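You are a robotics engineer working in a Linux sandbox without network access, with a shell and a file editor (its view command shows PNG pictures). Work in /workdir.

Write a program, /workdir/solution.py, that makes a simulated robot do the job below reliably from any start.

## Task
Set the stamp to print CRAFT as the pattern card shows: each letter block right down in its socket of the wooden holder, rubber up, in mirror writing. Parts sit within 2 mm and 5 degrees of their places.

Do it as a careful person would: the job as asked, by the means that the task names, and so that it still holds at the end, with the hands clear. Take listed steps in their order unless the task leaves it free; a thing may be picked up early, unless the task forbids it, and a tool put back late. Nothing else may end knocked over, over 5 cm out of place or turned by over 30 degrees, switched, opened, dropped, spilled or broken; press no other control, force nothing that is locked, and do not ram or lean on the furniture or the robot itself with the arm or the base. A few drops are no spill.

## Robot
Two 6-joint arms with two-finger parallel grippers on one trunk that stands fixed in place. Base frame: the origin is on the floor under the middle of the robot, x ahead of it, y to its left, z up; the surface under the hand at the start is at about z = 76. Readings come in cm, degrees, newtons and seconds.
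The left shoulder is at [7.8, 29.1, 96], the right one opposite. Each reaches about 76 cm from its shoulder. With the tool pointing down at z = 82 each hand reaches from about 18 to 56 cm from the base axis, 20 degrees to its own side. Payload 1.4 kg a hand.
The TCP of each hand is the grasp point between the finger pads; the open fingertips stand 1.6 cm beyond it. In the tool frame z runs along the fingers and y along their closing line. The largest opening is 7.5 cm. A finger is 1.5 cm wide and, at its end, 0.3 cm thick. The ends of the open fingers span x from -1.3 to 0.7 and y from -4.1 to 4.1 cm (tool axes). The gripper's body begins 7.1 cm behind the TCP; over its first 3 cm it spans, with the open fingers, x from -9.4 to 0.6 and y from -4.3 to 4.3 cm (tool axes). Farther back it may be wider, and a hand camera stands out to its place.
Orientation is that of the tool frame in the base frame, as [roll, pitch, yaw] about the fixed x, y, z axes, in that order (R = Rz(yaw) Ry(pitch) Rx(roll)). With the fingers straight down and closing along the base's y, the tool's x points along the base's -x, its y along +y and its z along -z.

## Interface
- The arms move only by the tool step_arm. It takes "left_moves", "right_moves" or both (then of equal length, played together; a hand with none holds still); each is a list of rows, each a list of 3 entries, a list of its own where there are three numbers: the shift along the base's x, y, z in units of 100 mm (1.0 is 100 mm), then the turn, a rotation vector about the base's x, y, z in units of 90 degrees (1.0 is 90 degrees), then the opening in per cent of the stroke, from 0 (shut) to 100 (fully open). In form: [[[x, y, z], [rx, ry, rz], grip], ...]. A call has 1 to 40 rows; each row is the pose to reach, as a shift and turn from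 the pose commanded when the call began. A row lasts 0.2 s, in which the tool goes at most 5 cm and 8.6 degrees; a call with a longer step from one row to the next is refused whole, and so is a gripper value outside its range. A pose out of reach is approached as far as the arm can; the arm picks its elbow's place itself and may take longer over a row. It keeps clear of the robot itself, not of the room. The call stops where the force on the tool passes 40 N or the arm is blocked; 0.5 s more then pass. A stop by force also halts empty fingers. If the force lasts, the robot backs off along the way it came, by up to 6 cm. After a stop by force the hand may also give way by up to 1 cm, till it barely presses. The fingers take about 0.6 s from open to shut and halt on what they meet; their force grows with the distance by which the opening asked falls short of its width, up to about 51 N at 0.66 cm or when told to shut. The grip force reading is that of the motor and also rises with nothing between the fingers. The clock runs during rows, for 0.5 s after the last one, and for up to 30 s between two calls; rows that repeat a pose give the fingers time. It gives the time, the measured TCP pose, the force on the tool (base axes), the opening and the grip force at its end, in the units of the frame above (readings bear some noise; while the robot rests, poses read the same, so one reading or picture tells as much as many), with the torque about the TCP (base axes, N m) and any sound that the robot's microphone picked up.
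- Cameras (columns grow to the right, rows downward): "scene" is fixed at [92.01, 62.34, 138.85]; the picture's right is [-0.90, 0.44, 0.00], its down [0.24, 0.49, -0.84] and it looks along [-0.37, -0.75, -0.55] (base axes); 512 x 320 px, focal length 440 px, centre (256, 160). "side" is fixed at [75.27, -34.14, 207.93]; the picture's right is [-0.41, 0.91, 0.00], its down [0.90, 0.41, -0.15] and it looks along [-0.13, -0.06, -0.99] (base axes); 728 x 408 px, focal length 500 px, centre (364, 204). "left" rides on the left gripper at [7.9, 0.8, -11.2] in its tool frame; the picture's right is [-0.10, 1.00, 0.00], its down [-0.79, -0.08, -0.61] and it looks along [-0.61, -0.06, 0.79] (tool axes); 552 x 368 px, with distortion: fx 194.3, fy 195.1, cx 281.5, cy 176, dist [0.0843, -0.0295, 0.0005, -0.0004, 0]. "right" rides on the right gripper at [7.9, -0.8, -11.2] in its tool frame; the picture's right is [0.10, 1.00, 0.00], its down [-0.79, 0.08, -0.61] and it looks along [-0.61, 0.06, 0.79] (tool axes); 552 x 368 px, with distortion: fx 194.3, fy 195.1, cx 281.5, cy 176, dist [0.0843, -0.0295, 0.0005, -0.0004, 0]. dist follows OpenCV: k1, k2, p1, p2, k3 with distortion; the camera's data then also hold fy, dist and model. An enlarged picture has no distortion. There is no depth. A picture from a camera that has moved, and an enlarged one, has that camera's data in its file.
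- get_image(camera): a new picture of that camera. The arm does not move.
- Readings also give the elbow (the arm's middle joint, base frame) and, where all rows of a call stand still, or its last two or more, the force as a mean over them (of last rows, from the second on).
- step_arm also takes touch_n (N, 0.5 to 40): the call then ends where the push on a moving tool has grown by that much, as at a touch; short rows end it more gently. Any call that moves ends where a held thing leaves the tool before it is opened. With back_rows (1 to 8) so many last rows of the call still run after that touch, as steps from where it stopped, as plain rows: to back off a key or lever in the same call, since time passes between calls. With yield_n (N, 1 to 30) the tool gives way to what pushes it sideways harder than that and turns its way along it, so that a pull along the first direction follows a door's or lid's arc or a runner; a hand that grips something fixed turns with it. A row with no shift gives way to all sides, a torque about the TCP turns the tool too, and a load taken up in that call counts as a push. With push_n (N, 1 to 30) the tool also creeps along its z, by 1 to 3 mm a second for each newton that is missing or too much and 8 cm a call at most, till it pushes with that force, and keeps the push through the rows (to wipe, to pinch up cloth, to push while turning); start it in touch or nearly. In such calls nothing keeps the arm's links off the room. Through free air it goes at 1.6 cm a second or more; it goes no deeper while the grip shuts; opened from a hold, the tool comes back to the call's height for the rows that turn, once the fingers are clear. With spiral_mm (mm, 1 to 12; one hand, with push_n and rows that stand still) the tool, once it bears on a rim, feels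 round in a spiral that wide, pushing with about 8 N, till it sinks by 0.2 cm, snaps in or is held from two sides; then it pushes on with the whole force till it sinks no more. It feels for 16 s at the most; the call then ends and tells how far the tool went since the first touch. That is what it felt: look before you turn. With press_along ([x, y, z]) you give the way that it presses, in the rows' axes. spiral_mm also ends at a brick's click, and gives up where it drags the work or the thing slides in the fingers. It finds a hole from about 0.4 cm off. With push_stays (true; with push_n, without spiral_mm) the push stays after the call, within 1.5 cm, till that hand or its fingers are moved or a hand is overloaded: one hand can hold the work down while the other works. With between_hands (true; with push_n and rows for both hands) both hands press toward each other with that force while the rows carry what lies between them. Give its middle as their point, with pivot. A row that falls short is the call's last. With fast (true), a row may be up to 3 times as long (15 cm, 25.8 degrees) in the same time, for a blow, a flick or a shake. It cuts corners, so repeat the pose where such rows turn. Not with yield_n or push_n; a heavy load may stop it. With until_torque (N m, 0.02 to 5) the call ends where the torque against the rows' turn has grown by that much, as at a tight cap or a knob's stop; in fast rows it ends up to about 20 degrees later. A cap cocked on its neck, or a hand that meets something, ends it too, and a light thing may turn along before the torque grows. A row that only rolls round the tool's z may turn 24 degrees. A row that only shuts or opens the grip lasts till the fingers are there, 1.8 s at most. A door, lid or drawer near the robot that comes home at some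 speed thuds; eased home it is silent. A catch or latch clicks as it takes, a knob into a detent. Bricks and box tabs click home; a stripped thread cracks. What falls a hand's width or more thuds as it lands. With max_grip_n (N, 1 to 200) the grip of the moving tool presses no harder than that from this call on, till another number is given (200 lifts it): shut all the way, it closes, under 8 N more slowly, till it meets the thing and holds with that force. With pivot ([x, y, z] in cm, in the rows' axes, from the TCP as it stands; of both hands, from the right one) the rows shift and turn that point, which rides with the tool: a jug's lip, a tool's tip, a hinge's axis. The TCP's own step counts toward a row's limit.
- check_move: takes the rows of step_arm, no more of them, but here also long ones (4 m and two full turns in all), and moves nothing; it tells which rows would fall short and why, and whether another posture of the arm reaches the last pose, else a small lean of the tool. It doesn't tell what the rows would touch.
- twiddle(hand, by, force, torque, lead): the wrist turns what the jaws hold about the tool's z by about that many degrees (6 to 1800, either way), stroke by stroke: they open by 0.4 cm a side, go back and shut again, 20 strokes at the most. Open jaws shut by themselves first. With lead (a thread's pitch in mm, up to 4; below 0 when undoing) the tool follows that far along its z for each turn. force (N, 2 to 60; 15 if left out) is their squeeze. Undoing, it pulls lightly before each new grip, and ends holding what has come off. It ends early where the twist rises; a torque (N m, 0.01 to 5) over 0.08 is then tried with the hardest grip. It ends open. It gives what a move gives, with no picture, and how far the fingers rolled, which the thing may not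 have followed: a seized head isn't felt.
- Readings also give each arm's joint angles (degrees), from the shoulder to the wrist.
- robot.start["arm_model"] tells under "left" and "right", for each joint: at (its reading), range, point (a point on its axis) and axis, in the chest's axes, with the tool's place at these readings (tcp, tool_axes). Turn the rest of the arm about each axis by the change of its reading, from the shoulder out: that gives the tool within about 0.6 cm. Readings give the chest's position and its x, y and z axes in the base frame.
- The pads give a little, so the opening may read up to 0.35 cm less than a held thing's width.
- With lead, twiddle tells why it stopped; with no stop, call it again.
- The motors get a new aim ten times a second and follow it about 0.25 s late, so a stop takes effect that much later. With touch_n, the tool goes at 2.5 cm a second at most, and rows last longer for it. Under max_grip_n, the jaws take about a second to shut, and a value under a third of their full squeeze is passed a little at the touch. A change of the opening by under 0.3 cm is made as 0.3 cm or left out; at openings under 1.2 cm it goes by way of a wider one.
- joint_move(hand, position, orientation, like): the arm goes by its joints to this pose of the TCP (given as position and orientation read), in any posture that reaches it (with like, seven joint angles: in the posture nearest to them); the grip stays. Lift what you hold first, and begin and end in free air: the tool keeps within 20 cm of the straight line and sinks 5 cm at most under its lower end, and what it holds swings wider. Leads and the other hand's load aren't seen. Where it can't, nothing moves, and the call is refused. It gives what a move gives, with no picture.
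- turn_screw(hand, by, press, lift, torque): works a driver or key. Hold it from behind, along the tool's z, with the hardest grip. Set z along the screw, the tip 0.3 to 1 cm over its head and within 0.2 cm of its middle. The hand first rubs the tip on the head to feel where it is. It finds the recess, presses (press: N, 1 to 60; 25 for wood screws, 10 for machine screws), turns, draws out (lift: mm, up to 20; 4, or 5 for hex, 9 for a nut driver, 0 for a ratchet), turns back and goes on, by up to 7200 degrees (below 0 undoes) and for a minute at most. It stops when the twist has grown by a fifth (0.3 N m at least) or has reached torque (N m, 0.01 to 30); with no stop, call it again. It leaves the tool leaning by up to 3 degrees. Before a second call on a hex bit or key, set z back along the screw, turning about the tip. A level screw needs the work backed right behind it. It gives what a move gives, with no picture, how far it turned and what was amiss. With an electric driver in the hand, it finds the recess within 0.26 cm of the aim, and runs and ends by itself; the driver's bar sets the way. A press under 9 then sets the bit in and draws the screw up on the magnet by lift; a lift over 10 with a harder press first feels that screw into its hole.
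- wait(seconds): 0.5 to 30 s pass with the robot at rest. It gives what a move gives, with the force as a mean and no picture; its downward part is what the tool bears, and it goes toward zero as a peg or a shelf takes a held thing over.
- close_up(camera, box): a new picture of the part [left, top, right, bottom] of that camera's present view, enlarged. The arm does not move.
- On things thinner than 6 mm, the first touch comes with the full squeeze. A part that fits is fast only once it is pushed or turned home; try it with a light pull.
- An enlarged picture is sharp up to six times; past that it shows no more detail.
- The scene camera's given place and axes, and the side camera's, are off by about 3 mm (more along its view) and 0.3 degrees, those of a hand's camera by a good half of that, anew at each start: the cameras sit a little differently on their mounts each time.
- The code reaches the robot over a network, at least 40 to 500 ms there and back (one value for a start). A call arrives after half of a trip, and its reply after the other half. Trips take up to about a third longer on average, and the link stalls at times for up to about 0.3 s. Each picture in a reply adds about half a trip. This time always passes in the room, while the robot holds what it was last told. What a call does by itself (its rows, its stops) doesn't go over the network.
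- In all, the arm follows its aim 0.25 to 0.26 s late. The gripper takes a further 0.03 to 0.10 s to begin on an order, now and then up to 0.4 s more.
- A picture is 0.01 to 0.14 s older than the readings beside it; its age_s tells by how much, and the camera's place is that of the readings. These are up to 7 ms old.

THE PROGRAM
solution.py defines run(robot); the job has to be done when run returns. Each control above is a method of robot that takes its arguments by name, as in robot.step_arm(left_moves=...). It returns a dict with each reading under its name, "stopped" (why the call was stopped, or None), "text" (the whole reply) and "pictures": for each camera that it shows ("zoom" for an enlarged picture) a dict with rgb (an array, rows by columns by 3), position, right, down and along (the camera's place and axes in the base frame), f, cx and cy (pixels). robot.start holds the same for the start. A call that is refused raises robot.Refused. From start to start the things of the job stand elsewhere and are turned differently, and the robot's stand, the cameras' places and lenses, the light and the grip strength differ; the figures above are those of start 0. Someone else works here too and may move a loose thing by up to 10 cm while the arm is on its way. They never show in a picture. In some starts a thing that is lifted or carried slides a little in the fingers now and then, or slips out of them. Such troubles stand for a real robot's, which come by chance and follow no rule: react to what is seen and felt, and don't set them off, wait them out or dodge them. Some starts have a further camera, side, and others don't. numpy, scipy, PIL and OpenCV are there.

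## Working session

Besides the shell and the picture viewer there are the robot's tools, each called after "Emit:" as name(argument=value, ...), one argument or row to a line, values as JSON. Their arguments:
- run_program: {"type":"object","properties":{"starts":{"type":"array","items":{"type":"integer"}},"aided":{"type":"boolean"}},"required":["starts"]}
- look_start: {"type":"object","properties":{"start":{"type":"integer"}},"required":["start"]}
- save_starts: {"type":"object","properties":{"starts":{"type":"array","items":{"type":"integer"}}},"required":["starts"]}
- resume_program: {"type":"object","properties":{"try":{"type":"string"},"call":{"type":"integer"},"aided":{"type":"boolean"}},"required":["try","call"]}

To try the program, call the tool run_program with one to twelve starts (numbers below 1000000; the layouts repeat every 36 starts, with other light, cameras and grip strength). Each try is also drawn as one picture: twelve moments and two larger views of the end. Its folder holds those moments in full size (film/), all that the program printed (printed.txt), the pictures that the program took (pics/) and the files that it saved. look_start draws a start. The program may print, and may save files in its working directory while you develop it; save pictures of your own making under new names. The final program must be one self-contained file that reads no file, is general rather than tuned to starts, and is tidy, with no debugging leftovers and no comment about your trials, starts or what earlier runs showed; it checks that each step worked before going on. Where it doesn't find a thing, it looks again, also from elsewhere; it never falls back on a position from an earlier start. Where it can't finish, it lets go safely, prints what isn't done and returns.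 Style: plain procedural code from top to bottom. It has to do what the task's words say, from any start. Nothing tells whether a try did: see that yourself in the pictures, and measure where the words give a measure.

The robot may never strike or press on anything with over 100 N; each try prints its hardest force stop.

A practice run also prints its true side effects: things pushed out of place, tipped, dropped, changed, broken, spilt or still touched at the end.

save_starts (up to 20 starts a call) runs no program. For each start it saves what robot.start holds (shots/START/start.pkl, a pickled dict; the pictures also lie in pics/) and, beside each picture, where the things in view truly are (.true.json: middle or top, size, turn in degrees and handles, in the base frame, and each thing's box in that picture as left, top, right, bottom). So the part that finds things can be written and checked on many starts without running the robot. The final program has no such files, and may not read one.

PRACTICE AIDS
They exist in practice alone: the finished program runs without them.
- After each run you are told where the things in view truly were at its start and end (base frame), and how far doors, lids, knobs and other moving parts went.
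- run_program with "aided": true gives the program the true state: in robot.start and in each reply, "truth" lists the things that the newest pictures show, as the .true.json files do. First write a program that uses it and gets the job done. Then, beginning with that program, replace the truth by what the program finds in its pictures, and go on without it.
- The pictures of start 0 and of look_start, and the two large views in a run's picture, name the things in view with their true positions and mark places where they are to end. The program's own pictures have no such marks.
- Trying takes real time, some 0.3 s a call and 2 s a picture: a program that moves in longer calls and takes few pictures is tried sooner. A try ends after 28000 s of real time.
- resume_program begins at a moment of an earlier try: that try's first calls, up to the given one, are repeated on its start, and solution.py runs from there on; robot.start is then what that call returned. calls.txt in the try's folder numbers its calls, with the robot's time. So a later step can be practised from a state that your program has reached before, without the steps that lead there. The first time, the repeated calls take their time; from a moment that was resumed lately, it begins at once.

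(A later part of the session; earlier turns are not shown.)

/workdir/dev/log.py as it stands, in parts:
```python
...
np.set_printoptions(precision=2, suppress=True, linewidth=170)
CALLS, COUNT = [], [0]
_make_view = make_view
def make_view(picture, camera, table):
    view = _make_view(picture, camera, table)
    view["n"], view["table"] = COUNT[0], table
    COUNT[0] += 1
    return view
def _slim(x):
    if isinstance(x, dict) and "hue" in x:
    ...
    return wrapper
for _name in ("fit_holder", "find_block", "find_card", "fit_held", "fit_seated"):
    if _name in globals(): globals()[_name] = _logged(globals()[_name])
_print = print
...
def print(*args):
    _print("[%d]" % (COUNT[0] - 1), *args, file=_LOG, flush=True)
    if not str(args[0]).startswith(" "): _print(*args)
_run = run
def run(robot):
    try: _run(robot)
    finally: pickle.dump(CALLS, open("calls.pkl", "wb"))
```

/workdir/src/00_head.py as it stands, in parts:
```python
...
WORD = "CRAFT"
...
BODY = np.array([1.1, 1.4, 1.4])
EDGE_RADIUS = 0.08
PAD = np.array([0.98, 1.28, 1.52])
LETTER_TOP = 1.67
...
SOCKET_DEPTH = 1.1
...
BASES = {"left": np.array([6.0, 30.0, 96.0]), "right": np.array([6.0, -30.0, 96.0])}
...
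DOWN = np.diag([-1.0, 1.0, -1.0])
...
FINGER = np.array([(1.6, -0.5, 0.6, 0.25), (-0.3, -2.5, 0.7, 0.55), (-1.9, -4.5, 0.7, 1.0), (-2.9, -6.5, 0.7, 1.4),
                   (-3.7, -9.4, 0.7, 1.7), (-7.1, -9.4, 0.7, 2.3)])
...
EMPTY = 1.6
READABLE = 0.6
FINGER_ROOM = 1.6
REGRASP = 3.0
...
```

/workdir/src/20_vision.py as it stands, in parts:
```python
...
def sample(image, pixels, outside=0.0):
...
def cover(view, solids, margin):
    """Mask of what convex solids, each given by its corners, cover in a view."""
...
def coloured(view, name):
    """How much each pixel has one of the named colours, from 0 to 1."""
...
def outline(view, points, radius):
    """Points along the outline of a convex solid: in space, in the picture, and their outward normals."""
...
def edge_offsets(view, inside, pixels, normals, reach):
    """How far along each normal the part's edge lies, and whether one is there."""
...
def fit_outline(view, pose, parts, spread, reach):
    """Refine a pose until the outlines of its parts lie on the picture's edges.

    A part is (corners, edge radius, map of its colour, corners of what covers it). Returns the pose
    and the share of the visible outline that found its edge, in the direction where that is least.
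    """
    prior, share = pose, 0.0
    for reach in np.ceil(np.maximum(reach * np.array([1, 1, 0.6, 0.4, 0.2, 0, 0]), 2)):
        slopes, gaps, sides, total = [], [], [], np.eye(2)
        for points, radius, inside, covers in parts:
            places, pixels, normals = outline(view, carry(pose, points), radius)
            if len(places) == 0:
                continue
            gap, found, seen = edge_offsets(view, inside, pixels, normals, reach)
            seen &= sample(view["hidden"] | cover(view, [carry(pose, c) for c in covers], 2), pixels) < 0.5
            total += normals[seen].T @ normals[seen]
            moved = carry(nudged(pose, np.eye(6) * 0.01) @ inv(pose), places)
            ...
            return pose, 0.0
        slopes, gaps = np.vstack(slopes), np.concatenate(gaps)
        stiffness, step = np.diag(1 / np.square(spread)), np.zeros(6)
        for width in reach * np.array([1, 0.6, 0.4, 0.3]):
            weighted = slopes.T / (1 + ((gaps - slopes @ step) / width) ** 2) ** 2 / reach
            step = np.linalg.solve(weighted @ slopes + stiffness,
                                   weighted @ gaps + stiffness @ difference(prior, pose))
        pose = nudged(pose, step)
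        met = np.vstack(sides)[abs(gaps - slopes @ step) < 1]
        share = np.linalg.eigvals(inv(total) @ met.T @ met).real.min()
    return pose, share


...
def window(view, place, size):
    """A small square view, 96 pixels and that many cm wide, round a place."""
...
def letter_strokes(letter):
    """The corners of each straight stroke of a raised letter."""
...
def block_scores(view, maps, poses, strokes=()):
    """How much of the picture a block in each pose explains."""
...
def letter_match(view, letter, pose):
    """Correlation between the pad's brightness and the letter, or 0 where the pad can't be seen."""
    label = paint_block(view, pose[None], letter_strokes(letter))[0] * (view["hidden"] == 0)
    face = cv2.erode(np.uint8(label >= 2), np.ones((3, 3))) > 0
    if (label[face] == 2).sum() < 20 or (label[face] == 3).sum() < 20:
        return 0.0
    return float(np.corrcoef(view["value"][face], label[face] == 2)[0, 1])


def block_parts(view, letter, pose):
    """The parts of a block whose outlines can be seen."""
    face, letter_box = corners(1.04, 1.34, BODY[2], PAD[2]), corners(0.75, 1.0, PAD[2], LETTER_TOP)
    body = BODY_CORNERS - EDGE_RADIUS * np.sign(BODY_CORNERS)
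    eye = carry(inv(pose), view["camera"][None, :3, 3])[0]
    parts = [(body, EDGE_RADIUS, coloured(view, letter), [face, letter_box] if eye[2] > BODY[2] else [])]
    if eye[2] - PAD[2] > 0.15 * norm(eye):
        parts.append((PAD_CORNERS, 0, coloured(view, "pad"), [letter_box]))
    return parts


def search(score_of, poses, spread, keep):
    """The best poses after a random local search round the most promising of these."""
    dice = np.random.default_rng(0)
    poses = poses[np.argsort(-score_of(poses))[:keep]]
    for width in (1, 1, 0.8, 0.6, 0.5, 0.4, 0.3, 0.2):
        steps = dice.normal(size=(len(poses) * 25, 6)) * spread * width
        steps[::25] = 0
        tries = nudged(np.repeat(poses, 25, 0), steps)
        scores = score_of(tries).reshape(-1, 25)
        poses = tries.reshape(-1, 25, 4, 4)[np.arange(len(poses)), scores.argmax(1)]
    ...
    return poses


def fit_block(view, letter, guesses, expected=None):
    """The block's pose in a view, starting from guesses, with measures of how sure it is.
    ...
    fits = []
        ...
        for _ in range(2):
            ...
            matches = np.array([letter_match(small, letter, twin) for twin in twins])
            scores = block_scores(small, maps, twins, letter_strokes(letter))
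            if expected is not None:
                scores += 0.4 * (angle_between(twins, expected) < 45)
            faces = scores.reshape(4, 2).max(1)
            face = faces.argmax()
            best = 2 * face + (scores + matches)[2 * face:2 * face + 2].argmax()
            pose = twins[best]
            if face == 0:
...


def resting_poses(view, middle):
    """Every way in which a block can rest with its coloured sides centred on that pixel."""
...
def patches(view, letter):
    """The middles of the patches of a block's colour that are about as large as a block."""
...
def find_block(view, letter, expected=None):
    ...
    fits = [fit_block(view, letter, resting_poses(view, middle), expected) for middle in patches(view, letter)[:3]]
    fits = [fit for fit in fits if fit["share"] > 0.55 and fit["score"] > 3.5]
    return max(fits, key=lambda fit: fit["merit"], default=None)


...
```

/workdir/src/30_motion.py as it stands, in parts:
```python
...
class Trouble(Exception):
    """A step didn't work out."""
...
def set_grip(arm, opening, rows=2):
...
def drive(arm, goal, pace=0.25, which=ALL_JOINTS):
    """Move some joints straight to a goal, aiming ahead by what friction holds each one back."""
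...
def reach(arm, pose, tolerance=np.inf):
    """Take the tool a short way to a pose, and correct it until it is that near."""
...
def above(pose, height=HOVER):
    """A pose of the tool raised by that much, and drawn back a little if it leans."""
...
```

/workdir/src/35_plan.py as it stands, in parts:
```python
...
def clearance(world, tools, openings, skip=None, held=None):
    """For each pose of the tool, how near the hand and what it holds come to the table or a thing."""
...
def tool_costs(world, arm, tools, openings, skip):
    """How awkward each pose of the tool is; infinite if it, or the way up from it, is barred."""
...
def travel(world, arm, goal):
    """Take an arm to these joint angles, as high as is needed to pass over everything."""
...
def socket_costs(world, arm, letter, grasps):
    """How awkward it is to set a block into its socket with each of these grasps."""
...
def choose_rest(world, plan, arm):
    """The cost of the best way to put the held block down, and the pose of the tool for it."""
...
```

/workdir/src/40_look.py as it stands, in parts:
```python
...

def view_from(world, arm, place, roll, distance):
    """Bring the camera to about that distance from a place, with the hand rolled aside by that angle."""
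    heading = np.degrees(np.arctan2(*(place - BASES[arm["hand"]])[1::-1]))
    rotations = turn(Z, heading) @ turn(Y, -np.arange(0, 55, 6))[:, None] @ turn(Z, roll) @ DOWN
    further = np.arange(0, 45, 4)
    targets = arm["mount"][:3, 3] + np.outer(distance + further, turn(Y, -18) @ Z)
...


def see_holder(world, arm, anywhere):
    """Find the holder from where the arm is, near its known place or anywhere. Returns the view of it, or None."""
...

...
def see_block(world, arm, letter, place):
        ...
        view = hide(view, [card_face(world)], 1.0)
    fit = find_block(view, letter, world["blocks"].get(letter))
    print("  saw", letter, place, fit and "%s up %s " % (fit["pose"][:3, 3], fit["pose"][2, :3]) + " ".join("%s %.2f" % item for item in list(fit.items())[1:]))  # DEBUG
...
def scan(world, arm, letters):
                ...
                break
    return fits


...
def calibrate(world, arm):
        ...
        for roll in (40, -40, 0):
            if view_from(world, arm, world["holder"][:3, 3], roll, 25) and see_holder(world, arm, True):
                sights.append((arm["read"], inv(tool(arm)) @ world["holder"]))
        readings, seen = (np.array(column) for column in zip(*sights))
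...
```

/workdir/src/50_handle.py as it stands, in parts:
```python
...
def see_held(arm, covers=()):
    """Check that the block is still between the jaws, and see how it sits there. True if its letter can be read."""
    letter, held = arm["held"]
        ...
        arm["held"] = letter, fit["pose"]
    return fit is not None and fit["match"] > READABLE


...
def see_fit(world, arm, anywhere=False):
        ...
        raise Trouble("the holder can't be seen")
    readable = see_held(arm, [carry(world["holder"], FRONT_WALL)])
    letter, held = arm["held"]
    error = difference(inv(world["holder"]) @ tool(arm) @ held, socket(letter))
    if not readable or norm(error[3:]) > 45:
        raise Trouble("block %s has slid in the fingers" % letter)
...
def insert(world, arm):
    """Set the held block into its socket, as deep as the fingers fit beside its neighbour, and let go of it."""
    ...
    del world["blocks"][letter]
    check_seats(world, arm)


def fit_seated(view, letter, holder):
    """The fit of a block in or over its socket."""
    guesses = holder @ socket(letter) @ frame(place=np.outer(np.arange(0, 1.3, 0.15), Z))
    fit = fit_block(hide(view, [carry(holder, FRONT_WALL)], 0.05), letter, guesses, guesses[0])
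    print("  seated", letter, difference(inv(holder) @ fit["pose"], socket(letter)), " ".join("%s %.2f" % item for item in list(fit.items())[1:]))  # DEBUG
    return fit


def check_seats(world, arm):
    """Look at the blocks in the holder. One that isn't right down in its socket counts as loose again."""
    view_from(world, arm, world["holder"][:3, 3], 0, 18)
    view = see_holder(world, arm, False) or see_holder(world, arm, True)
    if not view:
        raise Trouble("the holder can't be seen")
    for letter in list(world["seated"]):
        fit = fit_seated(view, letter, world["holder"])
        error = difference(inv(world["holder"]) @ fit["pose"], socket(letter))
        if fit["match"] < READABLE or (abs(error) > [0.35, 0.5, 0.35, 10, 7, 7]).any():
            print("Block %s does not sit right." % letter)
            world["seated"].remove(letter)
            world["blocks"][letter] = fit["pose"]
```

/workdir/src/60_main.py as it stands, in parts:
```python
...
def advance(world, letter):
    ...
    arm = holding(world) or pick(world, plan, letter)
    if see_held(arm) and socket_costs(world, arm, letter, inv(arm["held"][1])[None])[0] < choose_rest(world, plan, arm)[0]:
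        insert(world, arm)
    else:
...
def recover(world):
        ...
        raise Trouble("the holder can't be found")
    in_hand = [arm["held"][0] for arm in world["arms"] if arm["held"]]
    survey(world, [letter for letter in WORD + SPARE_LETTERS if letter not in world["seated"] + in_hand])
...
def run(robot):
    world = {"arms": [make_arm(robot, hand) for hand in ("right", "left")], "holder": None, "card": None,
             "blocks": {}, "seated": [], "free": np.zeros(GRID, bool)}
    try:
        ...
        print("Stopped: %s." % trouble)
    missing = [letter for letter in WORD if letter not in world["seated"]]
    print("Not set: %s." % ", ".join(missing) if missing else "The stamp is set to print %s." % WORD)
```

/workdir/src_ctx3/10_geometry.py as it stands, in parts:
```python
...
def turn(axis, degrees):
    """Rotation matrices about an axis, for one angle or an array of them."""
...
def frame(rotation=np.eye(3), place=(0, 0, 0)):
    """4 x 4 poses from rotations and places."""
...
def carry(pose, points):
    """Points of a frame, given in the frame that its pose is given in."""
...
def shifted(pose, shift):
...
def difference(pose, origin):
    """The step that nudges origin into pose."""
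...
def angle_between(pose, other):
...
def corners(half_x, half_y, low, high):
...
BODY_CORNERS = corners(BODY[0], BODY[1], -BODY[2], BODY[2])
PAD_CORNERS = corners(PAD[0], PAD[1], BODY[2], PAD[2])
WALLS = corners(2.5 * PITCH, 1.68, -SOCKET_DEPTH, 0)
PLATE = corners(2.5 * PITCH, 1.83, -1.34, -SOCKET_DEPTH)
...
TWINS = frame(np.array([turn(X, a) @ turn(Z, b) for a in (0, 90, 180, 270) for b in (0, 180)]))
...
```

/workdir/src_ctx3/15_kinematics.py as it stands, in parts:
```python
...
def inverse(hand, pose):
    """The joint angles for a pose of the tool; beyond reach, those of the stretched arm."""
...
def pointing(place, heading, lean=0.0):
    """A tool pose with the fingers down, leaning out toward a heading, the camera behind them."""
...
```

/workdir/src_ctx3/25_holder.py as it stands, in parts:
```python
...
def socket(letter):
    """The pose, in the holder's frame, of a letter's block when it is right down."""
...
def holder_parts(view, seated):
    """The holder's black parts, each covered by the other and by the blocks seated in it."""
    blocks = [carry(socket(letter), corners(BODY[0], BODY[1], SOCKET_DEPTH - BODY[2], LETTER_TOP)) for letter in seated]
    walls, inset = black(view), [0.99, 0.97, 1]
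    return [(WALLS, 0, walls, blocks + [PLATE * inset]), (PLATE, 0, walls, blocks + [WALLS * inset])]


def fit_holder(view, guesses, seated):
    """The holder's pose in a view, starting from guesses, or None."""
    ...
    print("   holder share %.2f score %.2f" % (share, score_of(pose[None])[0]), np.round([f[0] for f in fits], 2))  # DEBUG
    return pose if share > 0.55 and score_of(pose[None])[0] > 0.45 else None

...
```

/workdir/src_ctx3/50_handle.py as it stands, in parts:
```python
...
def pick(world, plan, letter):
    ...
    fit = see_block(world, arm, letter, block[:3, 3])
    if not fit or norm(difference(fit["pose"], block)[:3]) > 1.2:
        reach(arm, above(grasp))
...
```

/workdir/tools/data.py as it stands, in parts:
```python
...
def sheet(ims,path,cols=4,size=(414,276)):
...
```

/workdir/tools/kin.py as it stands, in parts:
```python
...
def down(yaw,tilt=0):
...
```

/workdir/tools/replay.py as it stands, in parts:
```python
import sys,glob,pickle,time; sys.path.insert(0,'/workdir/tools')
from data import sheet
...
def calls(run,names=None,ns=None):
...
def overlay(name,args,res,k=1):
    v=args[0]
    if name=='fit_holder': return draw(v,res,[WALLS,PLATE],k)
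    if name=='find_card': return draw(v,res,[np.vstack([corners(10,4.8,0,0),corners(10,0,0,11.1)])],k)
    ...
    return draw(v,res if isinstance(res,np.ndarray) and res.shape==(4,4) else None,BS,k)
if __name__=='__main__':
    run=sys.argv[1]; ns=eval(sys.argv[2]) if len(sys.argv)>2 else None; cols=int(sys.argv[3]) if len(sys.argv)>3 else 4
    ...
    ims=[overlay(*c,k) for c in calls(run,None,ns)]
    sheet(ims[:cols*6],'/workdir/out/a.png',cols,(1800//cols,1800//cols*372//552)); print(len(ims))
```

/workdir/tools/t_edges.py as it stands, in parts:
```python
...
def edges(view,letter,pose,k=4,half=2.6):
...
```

```bash
cd /workdir && cat > tools/t_hold.py <<'EOF'
import sys; sys.path.insert(0,'/workdir/tools')
from replay import *
def edge_im(view,pose,parts,k=2):
    im=cv2.resize((np.clip(view['rgb'],0,1)**.6*255).astype(np.uint8),None,fx=k,fy=k,interpolation=cv2.INTER_CUBIC)
    im[cv2.Canny(cv2.resize(view['hidden'],None,fx=k,fy=k)*255,1,2)>0]=(0,255,0); cv2.putText(im,str(view.get('n')),(5,30*k),0,k,(255,255,255),2*k)
    for points,radius,inside,covers in parts:
        places,pixels,normals=outline(view,carry(pose,points),radius)
        if len(places)==0: continue
        gap,found,seen=edge_offsets(view,inside,pixels,normals,3)
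        seen&=sample(view["hidden"]|cover(view,[carry(pose,c) for c in covers],2),pixels)<.5
        for p,n,g,f,s in zip(pixels,normals,gap,found,seen):
            if s:
                cv2.circle(im,tuple(np.int32((p+.5)*k)),2,(0,255,255) if f and abs(g)<1 else (255,255,0) if f else (255,0,255),-1)
                if f: cv2.line(im,tuple(np.int32((p+.5)*k)),tuple(np.int32((p+.5+4*g*n)*k)),(0,255,0),1)
    return im
if __name__=='__main__':
  ims=[]
  for a in sys.argv[2:]:
    run,ns=a.split(':')
    for name,args,res in calls(run,['fit_holder'],eval('['+ns+']')):
        seated=list(sys.argv[1]); v=args[0]; pose=fit_holder(v,args[1],seated)
        if pose is None: pose=args[1][0]
        ims.append(edge_im(v,pose,holder_parts(v,seated)))
  sheet(ims,'out/a.png',2,(900,606))
EOF
python3 tools/t_hold.py CRAF 014_start0:156 014_start7:276 014_start19:164 014_start10:162
```

```text
   holder share 0.96 score 1.74 [0.96 0.96 0.96 0.03 0.96]
   holder share 0.29 score 1.30 [0.29 0.25 0.29 0.27 0.  ]
   holder share 0.92 score 1.70 [0.92 0.92 0.92 0.91 0.92]
   holder share 0.88 score 1.52 [0.88 0.88 0.88 0.88 0.88]
```

View /workdir/out/a.png

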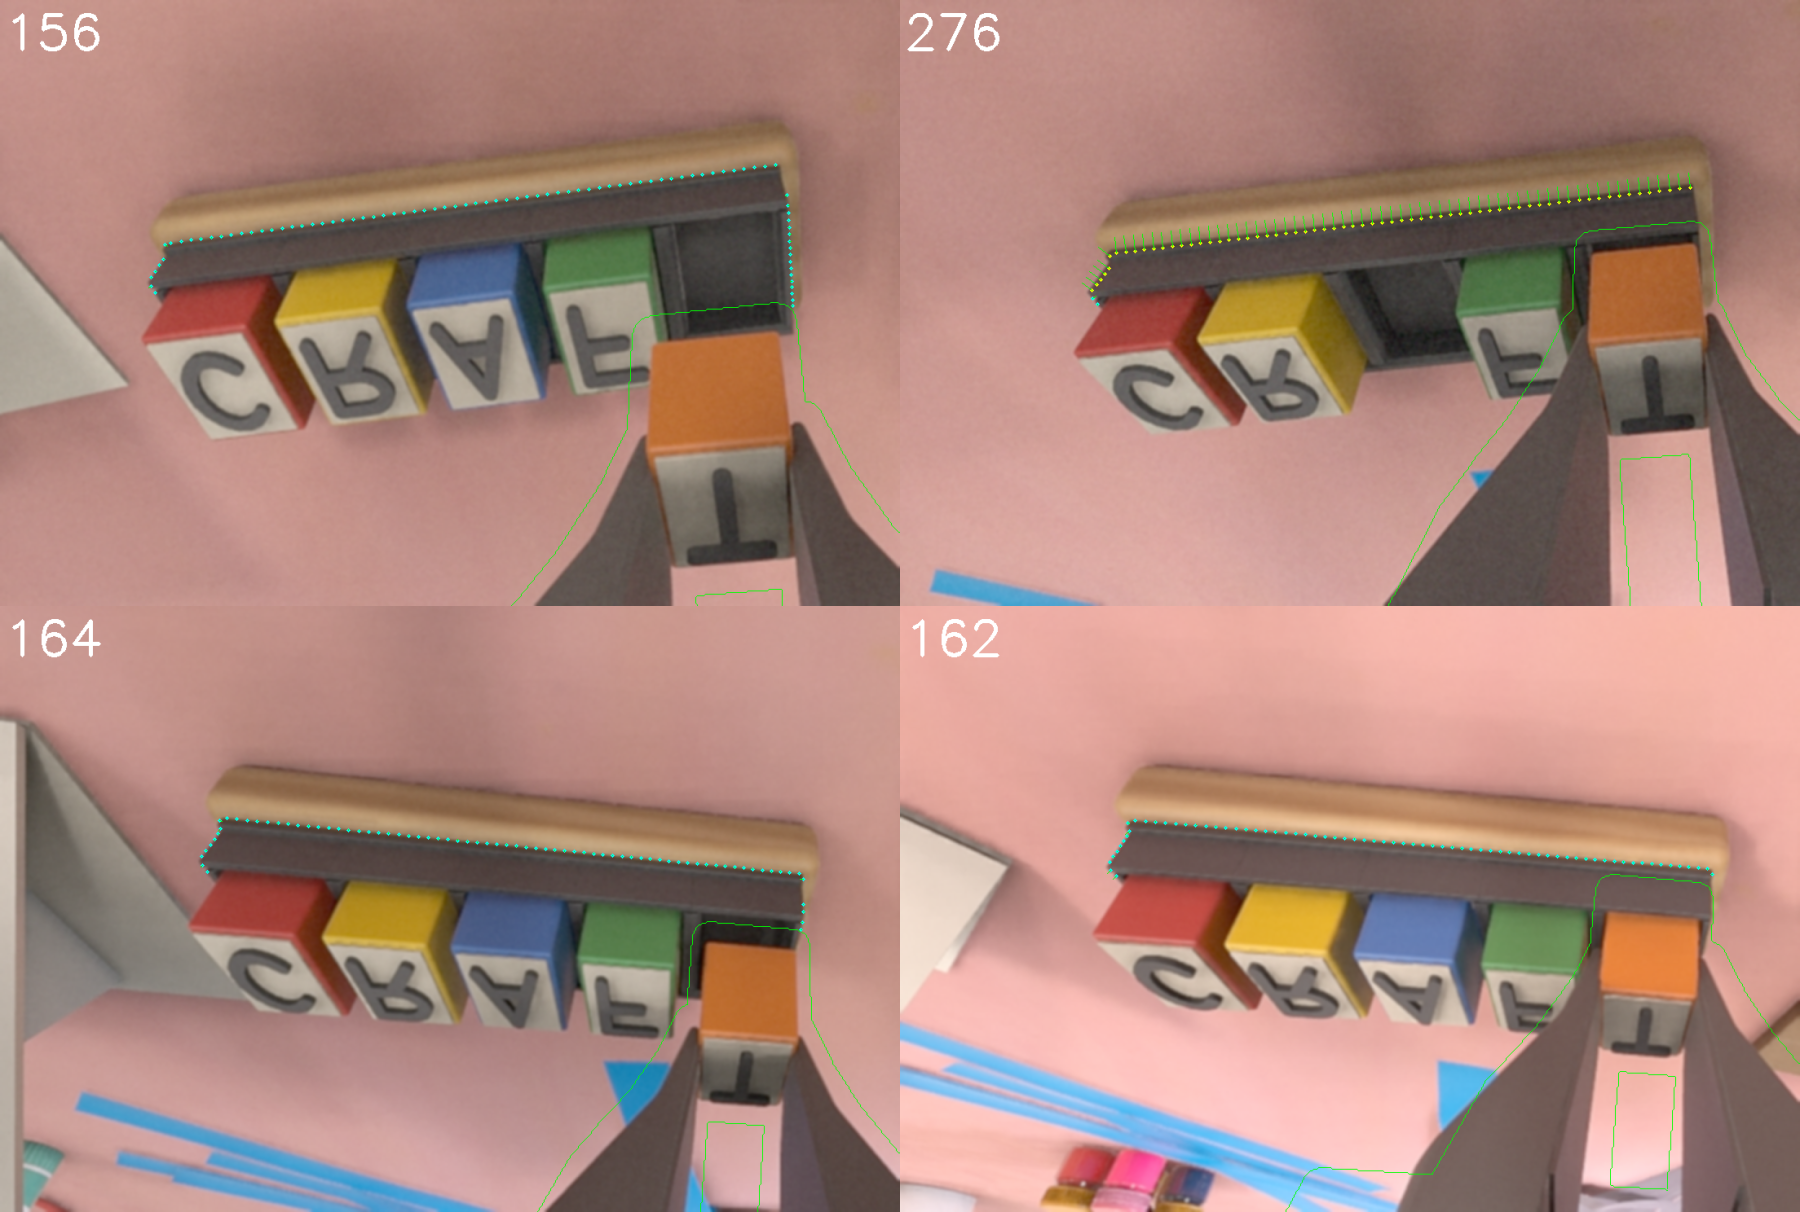

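```bash
cd /workdir && grep -n -B3 "has slid" runs/014_start7/log.txt | grep -E "held|fit " | cut -c1-170 | head -24; for s in 7 10; do echo == $s; grep -n -m1 -B7 "is not where" runs/014_start$s/log.txt | cut -c1-170; done; echo; grep -h "taken" runs/014_start*/log.txt | awk '{printf "%s ",$3}'; echo; grep -h -E "TEXT" runs/014_start*/log.txt | cut -c1-330 | head -5; grep -h -c "TRAVEL" runs/014_start*/log.txt;  grep -h "TRAVEL" runs/014_start0/log.txt | head -12
```

```text
541-[308]   held T [ 0.   -0.   -0.    0.1   0.05 -0.01] free [-0.    0.    0.01 -0.12  0.03 -0.09] share 0.82 share 0.83 merit 11.45 sure 7.54 match 0.59 score 7.79
578-[349]   held T [-0.   -0.   -0.   -0.    1.16  0.06] free [-0.    0.    0.   -0.04  0.01 -0.03] share 0.87 share 0.87 merit 11.51 sure 7.56 match 0.59 score 7.72
619-[390]   held T [ 0.01 -0.   -0.03 -0.02  0.92 -0.03] free [-0.    0.    0.   -0.03  0.   -0.03] share 0.87 share 0.89 merit 11.72 sure 7.61 match 0.59 score 7.88
670-[447]   held T [-0.   -0.   -0.   -0.01  1.15  0.05] free [-0.    0.    0.   -0.03  0.01 -0.02] share 0.86 share 0.87 merit 11.37 sure 7.42 match 0.59 score 7.59
690-[468]   held T [ 0.01 -0.   -0.04 -0.03  0.88 -0.08] free [-0.    0.    0.   -0.07  0.   -0.06] share 0.80 share 0.86 merit 11.47 sure 7.41 match 0.60 score 7.68
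713-[492]   held T [ 0.   -0.   -0.03 -0.02  0.97 -0.03] free [-0.    0.    0.   -0.02  0.01 -0.02] share 0.85 share 0.87 merit 11.50 sure 7.42 match 0.59 score 7.71
928-[624]   held A [ 0.   -0.    0.01  0.04  0.1   0.02] free [-0.    0.    0.01  0.02  0.06 -0.04] share 0.70 share 0.68 merit 11.25 sure 7.70 match 0.58 score 8.04
947-[648]   held A [ 0.02 -0.   -0.05 -0.02 -0.18 -0.05] free [-0.    0.    0.01 -0.03  0.03 -0.03] share 0.72 share 0.68 merit 11.21 sure 7.80 match 0.58 score 8.01
966-[672]   held A [ 0.02 -0.   -0.05 -0.03 -0.17 -0.05] free [-0.    0.    0.   -0.03  0.01 -0.03] share 0.68 share 0.68 merit 11.06 sure 7.68 match 0.59 score 7.85
985-[696]   held A [ 0.02 -0.   -0.05 -0.06 -0.19 -0.05] free [-0.    0.    0.   -0.03  0.01 -0.03] share 0.66 share 0.66 merit 11.05 sure 7.83 match 0.58 score 7.91
1003-[719]   held A [ 0.02 -0.   -0.03 -0.04  0.03 -0.09] free [-0.    0.    0.01 -0.03  0.05 -0.05] share 0.71 share 0.69 merit 11.38 sure 7.86 match 0.59 score 8.12
1023-[743]   held A [ 0.03 -0.   -0.04 -0.08 -0.03 -0.06] free [ 0.    0.   -0.   -0.07 -0.   -0.04] share 0.68 share 0.71 merit 11.23 sure 7.65 match 0.58 score 7.94
1043-[767]   held A [ 0.02 -0.   -0.01 -0.01  0.37 -0.06] free [-0.01  0.    0.02 -0.07  0.12 -0.1 ] share 0.65 share 0.80 merit 11.59 sure 7.76 match 0.58 score 8.01
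1058-[781]   held A [ 0.01  0.    0.   -0.07  0.18 -0.07] free [ 0.    0.   -0.   -0.05 -0.02 -0.02] share 0.68 share 0.69 merit 11.10 sure 7.57 match 0.59 score 7.85
1077-[805]   held A [ 0.02 -0.   -0.03 -0.03  0.04 -0.08] free [-0.    0.    0.   -0.03  0.   -0.03] share 0.68 share 0.69 merit 11.21 sure 7.72 match 0.58 score 7.99
== 7
28-[26]   saw P [ 65.92 -42.15  77.8 ] None
29-[27]   saw P [40.47 15.91 77.8 ] [40.15 15.15 78.59] up [-0.02 -0.02  1.  ] share 0.97 merit 25.29 sure 3.54 match 0.92 score 20.56
30-[29]   saw C [ 76.97 -29.24  77.8 ] None
31-[30]   saw C [28.35 -1.41 77.8 ] None
32-[32]   saw C [27.81 -3.7  77.8 ] [28.61 -2.68 76.96] up [ 0.03 -0.    1.  ] share 0.81 merit 14.32 sure 12.53 match 0.92 score 10.05
33-[32]   grasp C right askew/tilt/short 0.0 0.0 0.0 k 1 phi 0 cost 1.1 [ 43.  30.  23. -54.  -0. -97.]
34-[33]   saw C [28.69 -2.6  76.78] None
35:[33] Looking again: block C is not where it was.
== 10
131-[81]   fit [ 0.03  0.07 -0.07  0.1   0.12  0.32] opening 2.11
132-[82]    holder share 0.94 score 1.32 [0.94 0.94 0.94 0.94 0.94]
133-[82]   holder [ 42.07 -14.19  79.05   0.73  -0.64  20.55]
134-[82]   seated C [ 0.19  0.15 -0.29 -1.76 -1.81 -0.56] share 0.59 merit 10.50 sure 13.22 match 0.90 score 6.94
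135-[82]   seated R [ 0.02 -0.05  0.07 -3.32 -1.51 -0.3 ] share 0.83 merit 11.98 sure 11.08 match 0.87 score 7.74
136-[82]   grasp A left askew/tilt/short 0.0 0.0 0.0 k 3 phi 0 cost 3.3 [-32.  24.  33. -56.  -0.  52.]
137-[83]   saw A [28.08 11.86 77.27] None
138:[83] Looking again: block A is not where it was.

0.00 0.00 0.58 0.60 0.00 0.00 0.00 0.00 0.00 0.15 0.00 0.00 0.00 0.00 0.00 0.00 0.00 0.00 0.00 0.00 0.00 0.00 0.00 0.00 0.00 0.00 0.00 0.00 0.00 
33
13
13
19
[61]   TRAVEL right [ 33.  61. -46. -35.   2.   7.] [ 0.08 -1.07  1.75 -0.87  0.03 -0.09]
[81]   TRAVEL left [-44.  51. -36. -28.  13.  41.] [-0.04 -0.45  1.76 -1.07 -0.01 -0.46]
[197]   TRAVEL right [ 41.  37. -51.  -2.  -2.  -6.] [ 0.39 -0.7   1.82 -1.7   0.09 -0.23]
[251]   TRAVEL left [-38.  45. -26. -29.   8.  37.] [-0.07 -1.07  1.93 -0.3  -0.01 -0.24]
[400]   TRAVEL right [ 33.   9. -23.  -4.  -8. -22.] [-0.04 -0.48  1.74 -1.1   0.13  0.33]
[491]   TRAVEL right [ 41.  37. -51.  -2.  -2.  -6.] [ 0.38 -1.24  2.73 -1.76  0.08 -0.04]
[541]   TRAVEL right [ 41.  37. -51.  -2.  -2.  -6.] [ 0.34 -1.14  2.64 -1.77  0.07 -0.1 ]
[673]   TRAVEL left [-33.   9. -23.  -4.   8.  22.] [ 0.23 -0.24  1.6  -0.7  -0.21 -0.6 ]
[785]   TRAVEL right [ 41.  37. -51.  -2.  -2.  -6.] [ 0.08 -0.55  1.92 -1.64  0.05  0.53]
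[807]   TRAVEL left [-33.   9. -23.  -4.   8.  22.] [-0.06 -0.4   1.65 -0.63 -0.02 -0.15]
[946]   TRAVEL right [ 41.  37. -51.  -2.  -2.  -6.] [ 0.3  -1.04  2.6  -1.92 -0.1   0.04]
[998]   TRAVEL left [-41.  37. -51.  -2.   2.   6.] [ 0.05 -1.2   2.74 -2.02 -0.16 -0.4 ]
```

```bash
cd /workdir && grep -h "saw [CRAFT].*None" runs/014_start7/log.txt | head -20 | cut -c1-60 | tr '\n' ';'; python3 - <<'EOF'
import sys; sys.path.insert(0,'/workdir/tools')
from replay import *
ims=[]
for run,ns in (('014_start7',[30,33]),('014_start10',[83])):
    for name,args,res in calls(run,['find_block'],ns):
        v,letter=args[:2]
        for m in patches(v,letter)[:1]:
            f=fit_block(v,letter,resting_poses(v,m),args[2]); print(run,v['n'],{k:round(float(x),2) for k,x in f.items() if k!='pose'},f['pose'][:3,3])
            from t_edges import edges
            ims.append(edges(v,letter,f['pose']))
for run,ns in (('014_start7',[308,624]),):
    for name,args,res in calls(run,['fit_held'],ns): ims.append(edges({**args[0],'camera':args[3]},args[1],res['pose']))
sheet(ims,'out/a.png',3,(520,520))
EOF
```

```text
[17]   saw C [ 74.59 -30.19  77.8 ] None;[18]   saw C [ 74.9  -46.34  77.8 ] None;[19]   saw C [ 79.14 -27.84  77.8 ] None;[20]   saw R [ 54.5  -46.46  77.8 ] None;[29]   saw C [ 76.97 -29.24  77.8 ] None;[30]   saw C [28.35 -1.41 77.8 ] None;[33]   saw C [28.69 -2.6  76.78] None;[37]   saw C [ 74.67 -30.31  77.8 ] None;[38]   saw C [ 74.79 -46.47  77.8 ] None;[39]   saw R [ 54.47 -46.61  77.8 ] None;[48]   saw C [ 76.94 -29.35  77.8 ] None;[49]   saw C [28.35 -1.43 77.8 ] None;[122]   saw A [44.31 -5.78 79.21] None;[126]   saw C [ 74.64 -30.04  77.8 ] None;[128]   saw R [ 54.53 -46.4   77.8 ] None;[130]   saw A [ 74.48 -25.31  77.8 ] None;[131]   saw A [44.21 -6.31 77.8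 ] None;[138]   saw A [44.72 -6.91 77.8 ] None;[139]   saw A [ 75.9  -23.52  77.8 ] None;[140]   saw A [ 63.74 -29.81  77.8 ] None;014_start7 30 {'share': 0.0, 'merit': 3.69, 'sure': 5.81, 'match': 0.46, 'score': 2.78} [28.45 -3.28 75.82]
014_start7 33 {'share': 0.54, 'merit': 11.1, 'sure': 9.61, 'match': 0.89, 'score': 7.7} [28.61 -3.27 77.16]
014_start10 83 {'share': 0.55, 'merit': 10.25, 'sure': 8.67, 'match': 0.88, 'score': 6.86} [30.28 11.47 76.73]Traceback (most recent call last):
  File "<stdin>", line 13, in <module>
  File "/workdir/tools/data.py", line 11, in sheet
    ims=[cv2.resize(i,size,interpolation=cv2.INTER_AREA) for i in ims]
         ~~~~~~~~~~^^^^^^^^^^^^^^^^^^^^^^^^^^^^^^^^^^^^^
cv2.error: OpenCV(4.12.0) /io/opencv/modules/imgproc/src/resize.cpp:4208: error: (-215:Assertion failed) !ssize.empty() in function 'resize'
```

View /workdir/out/a.png

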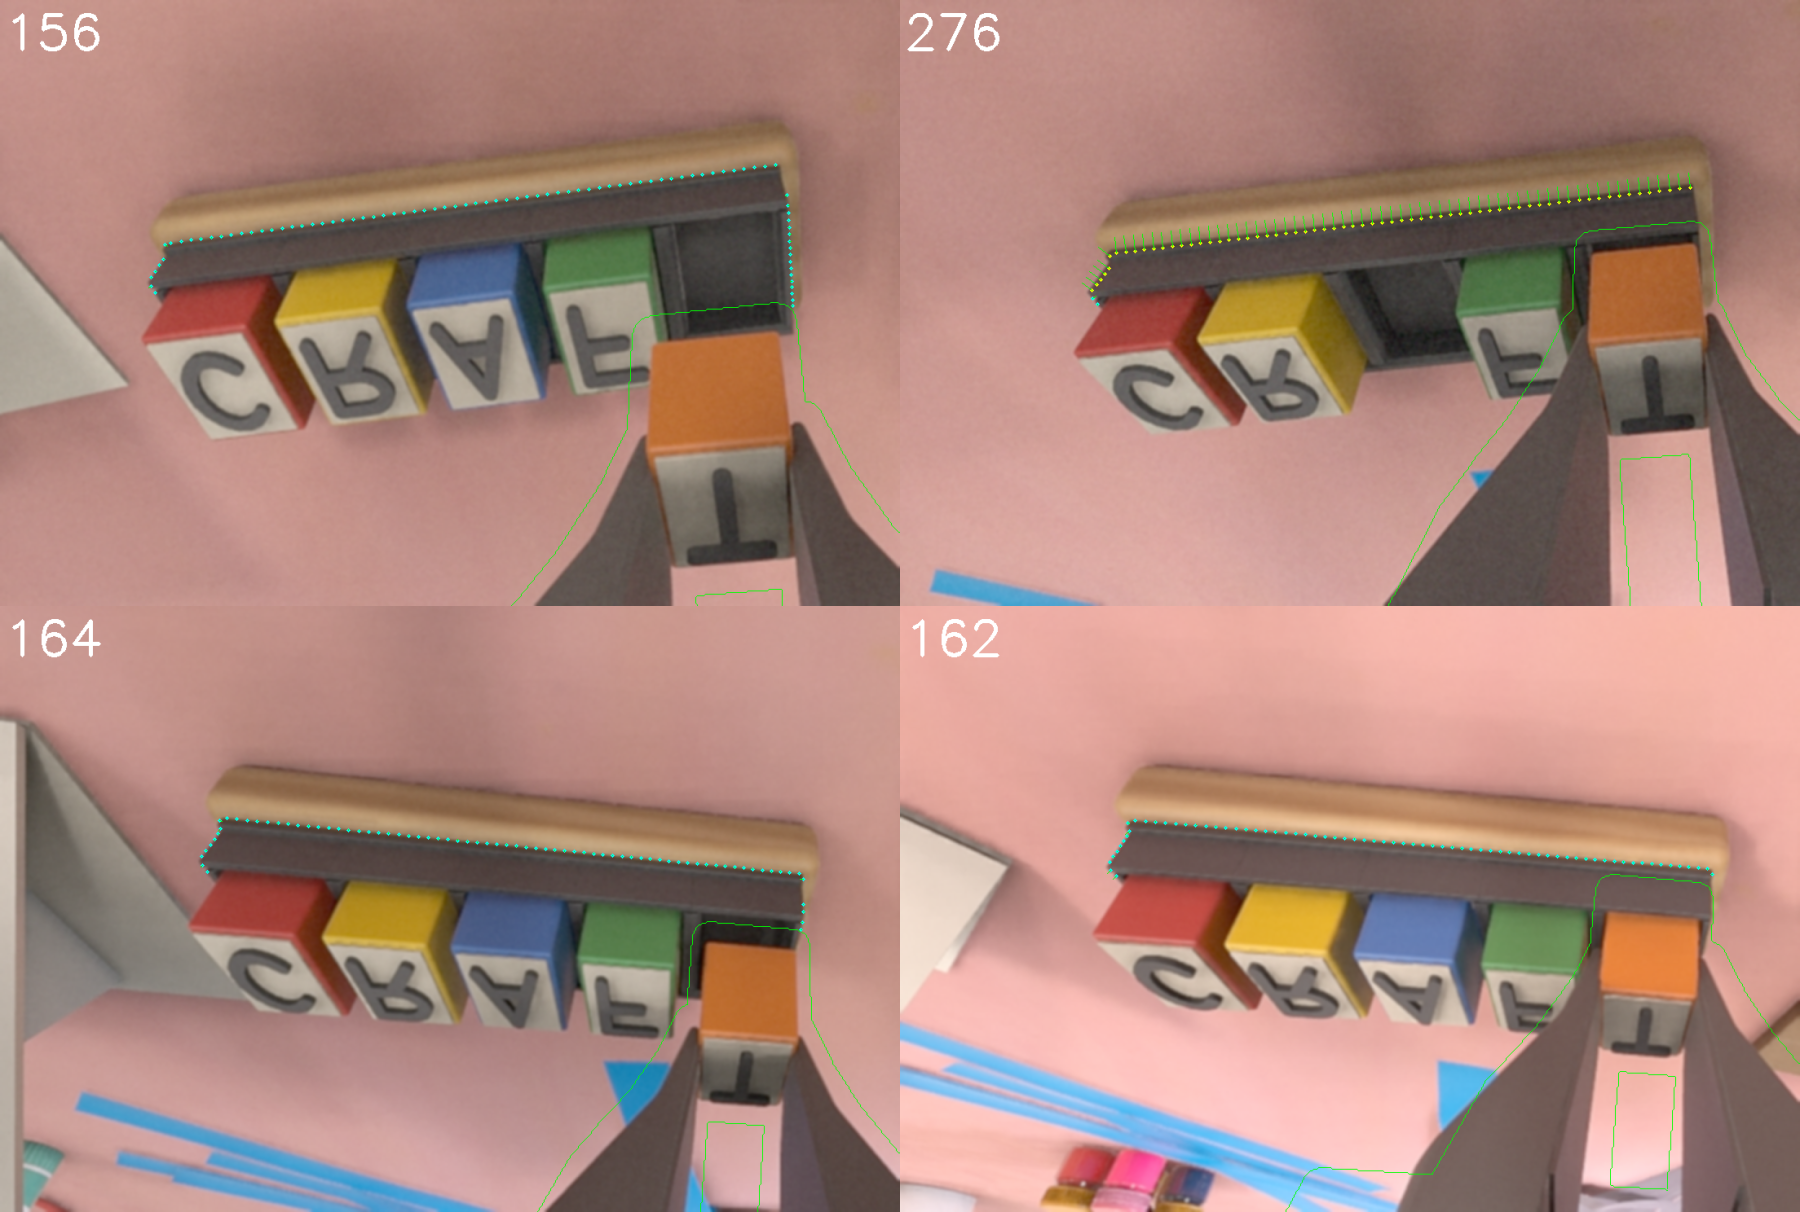

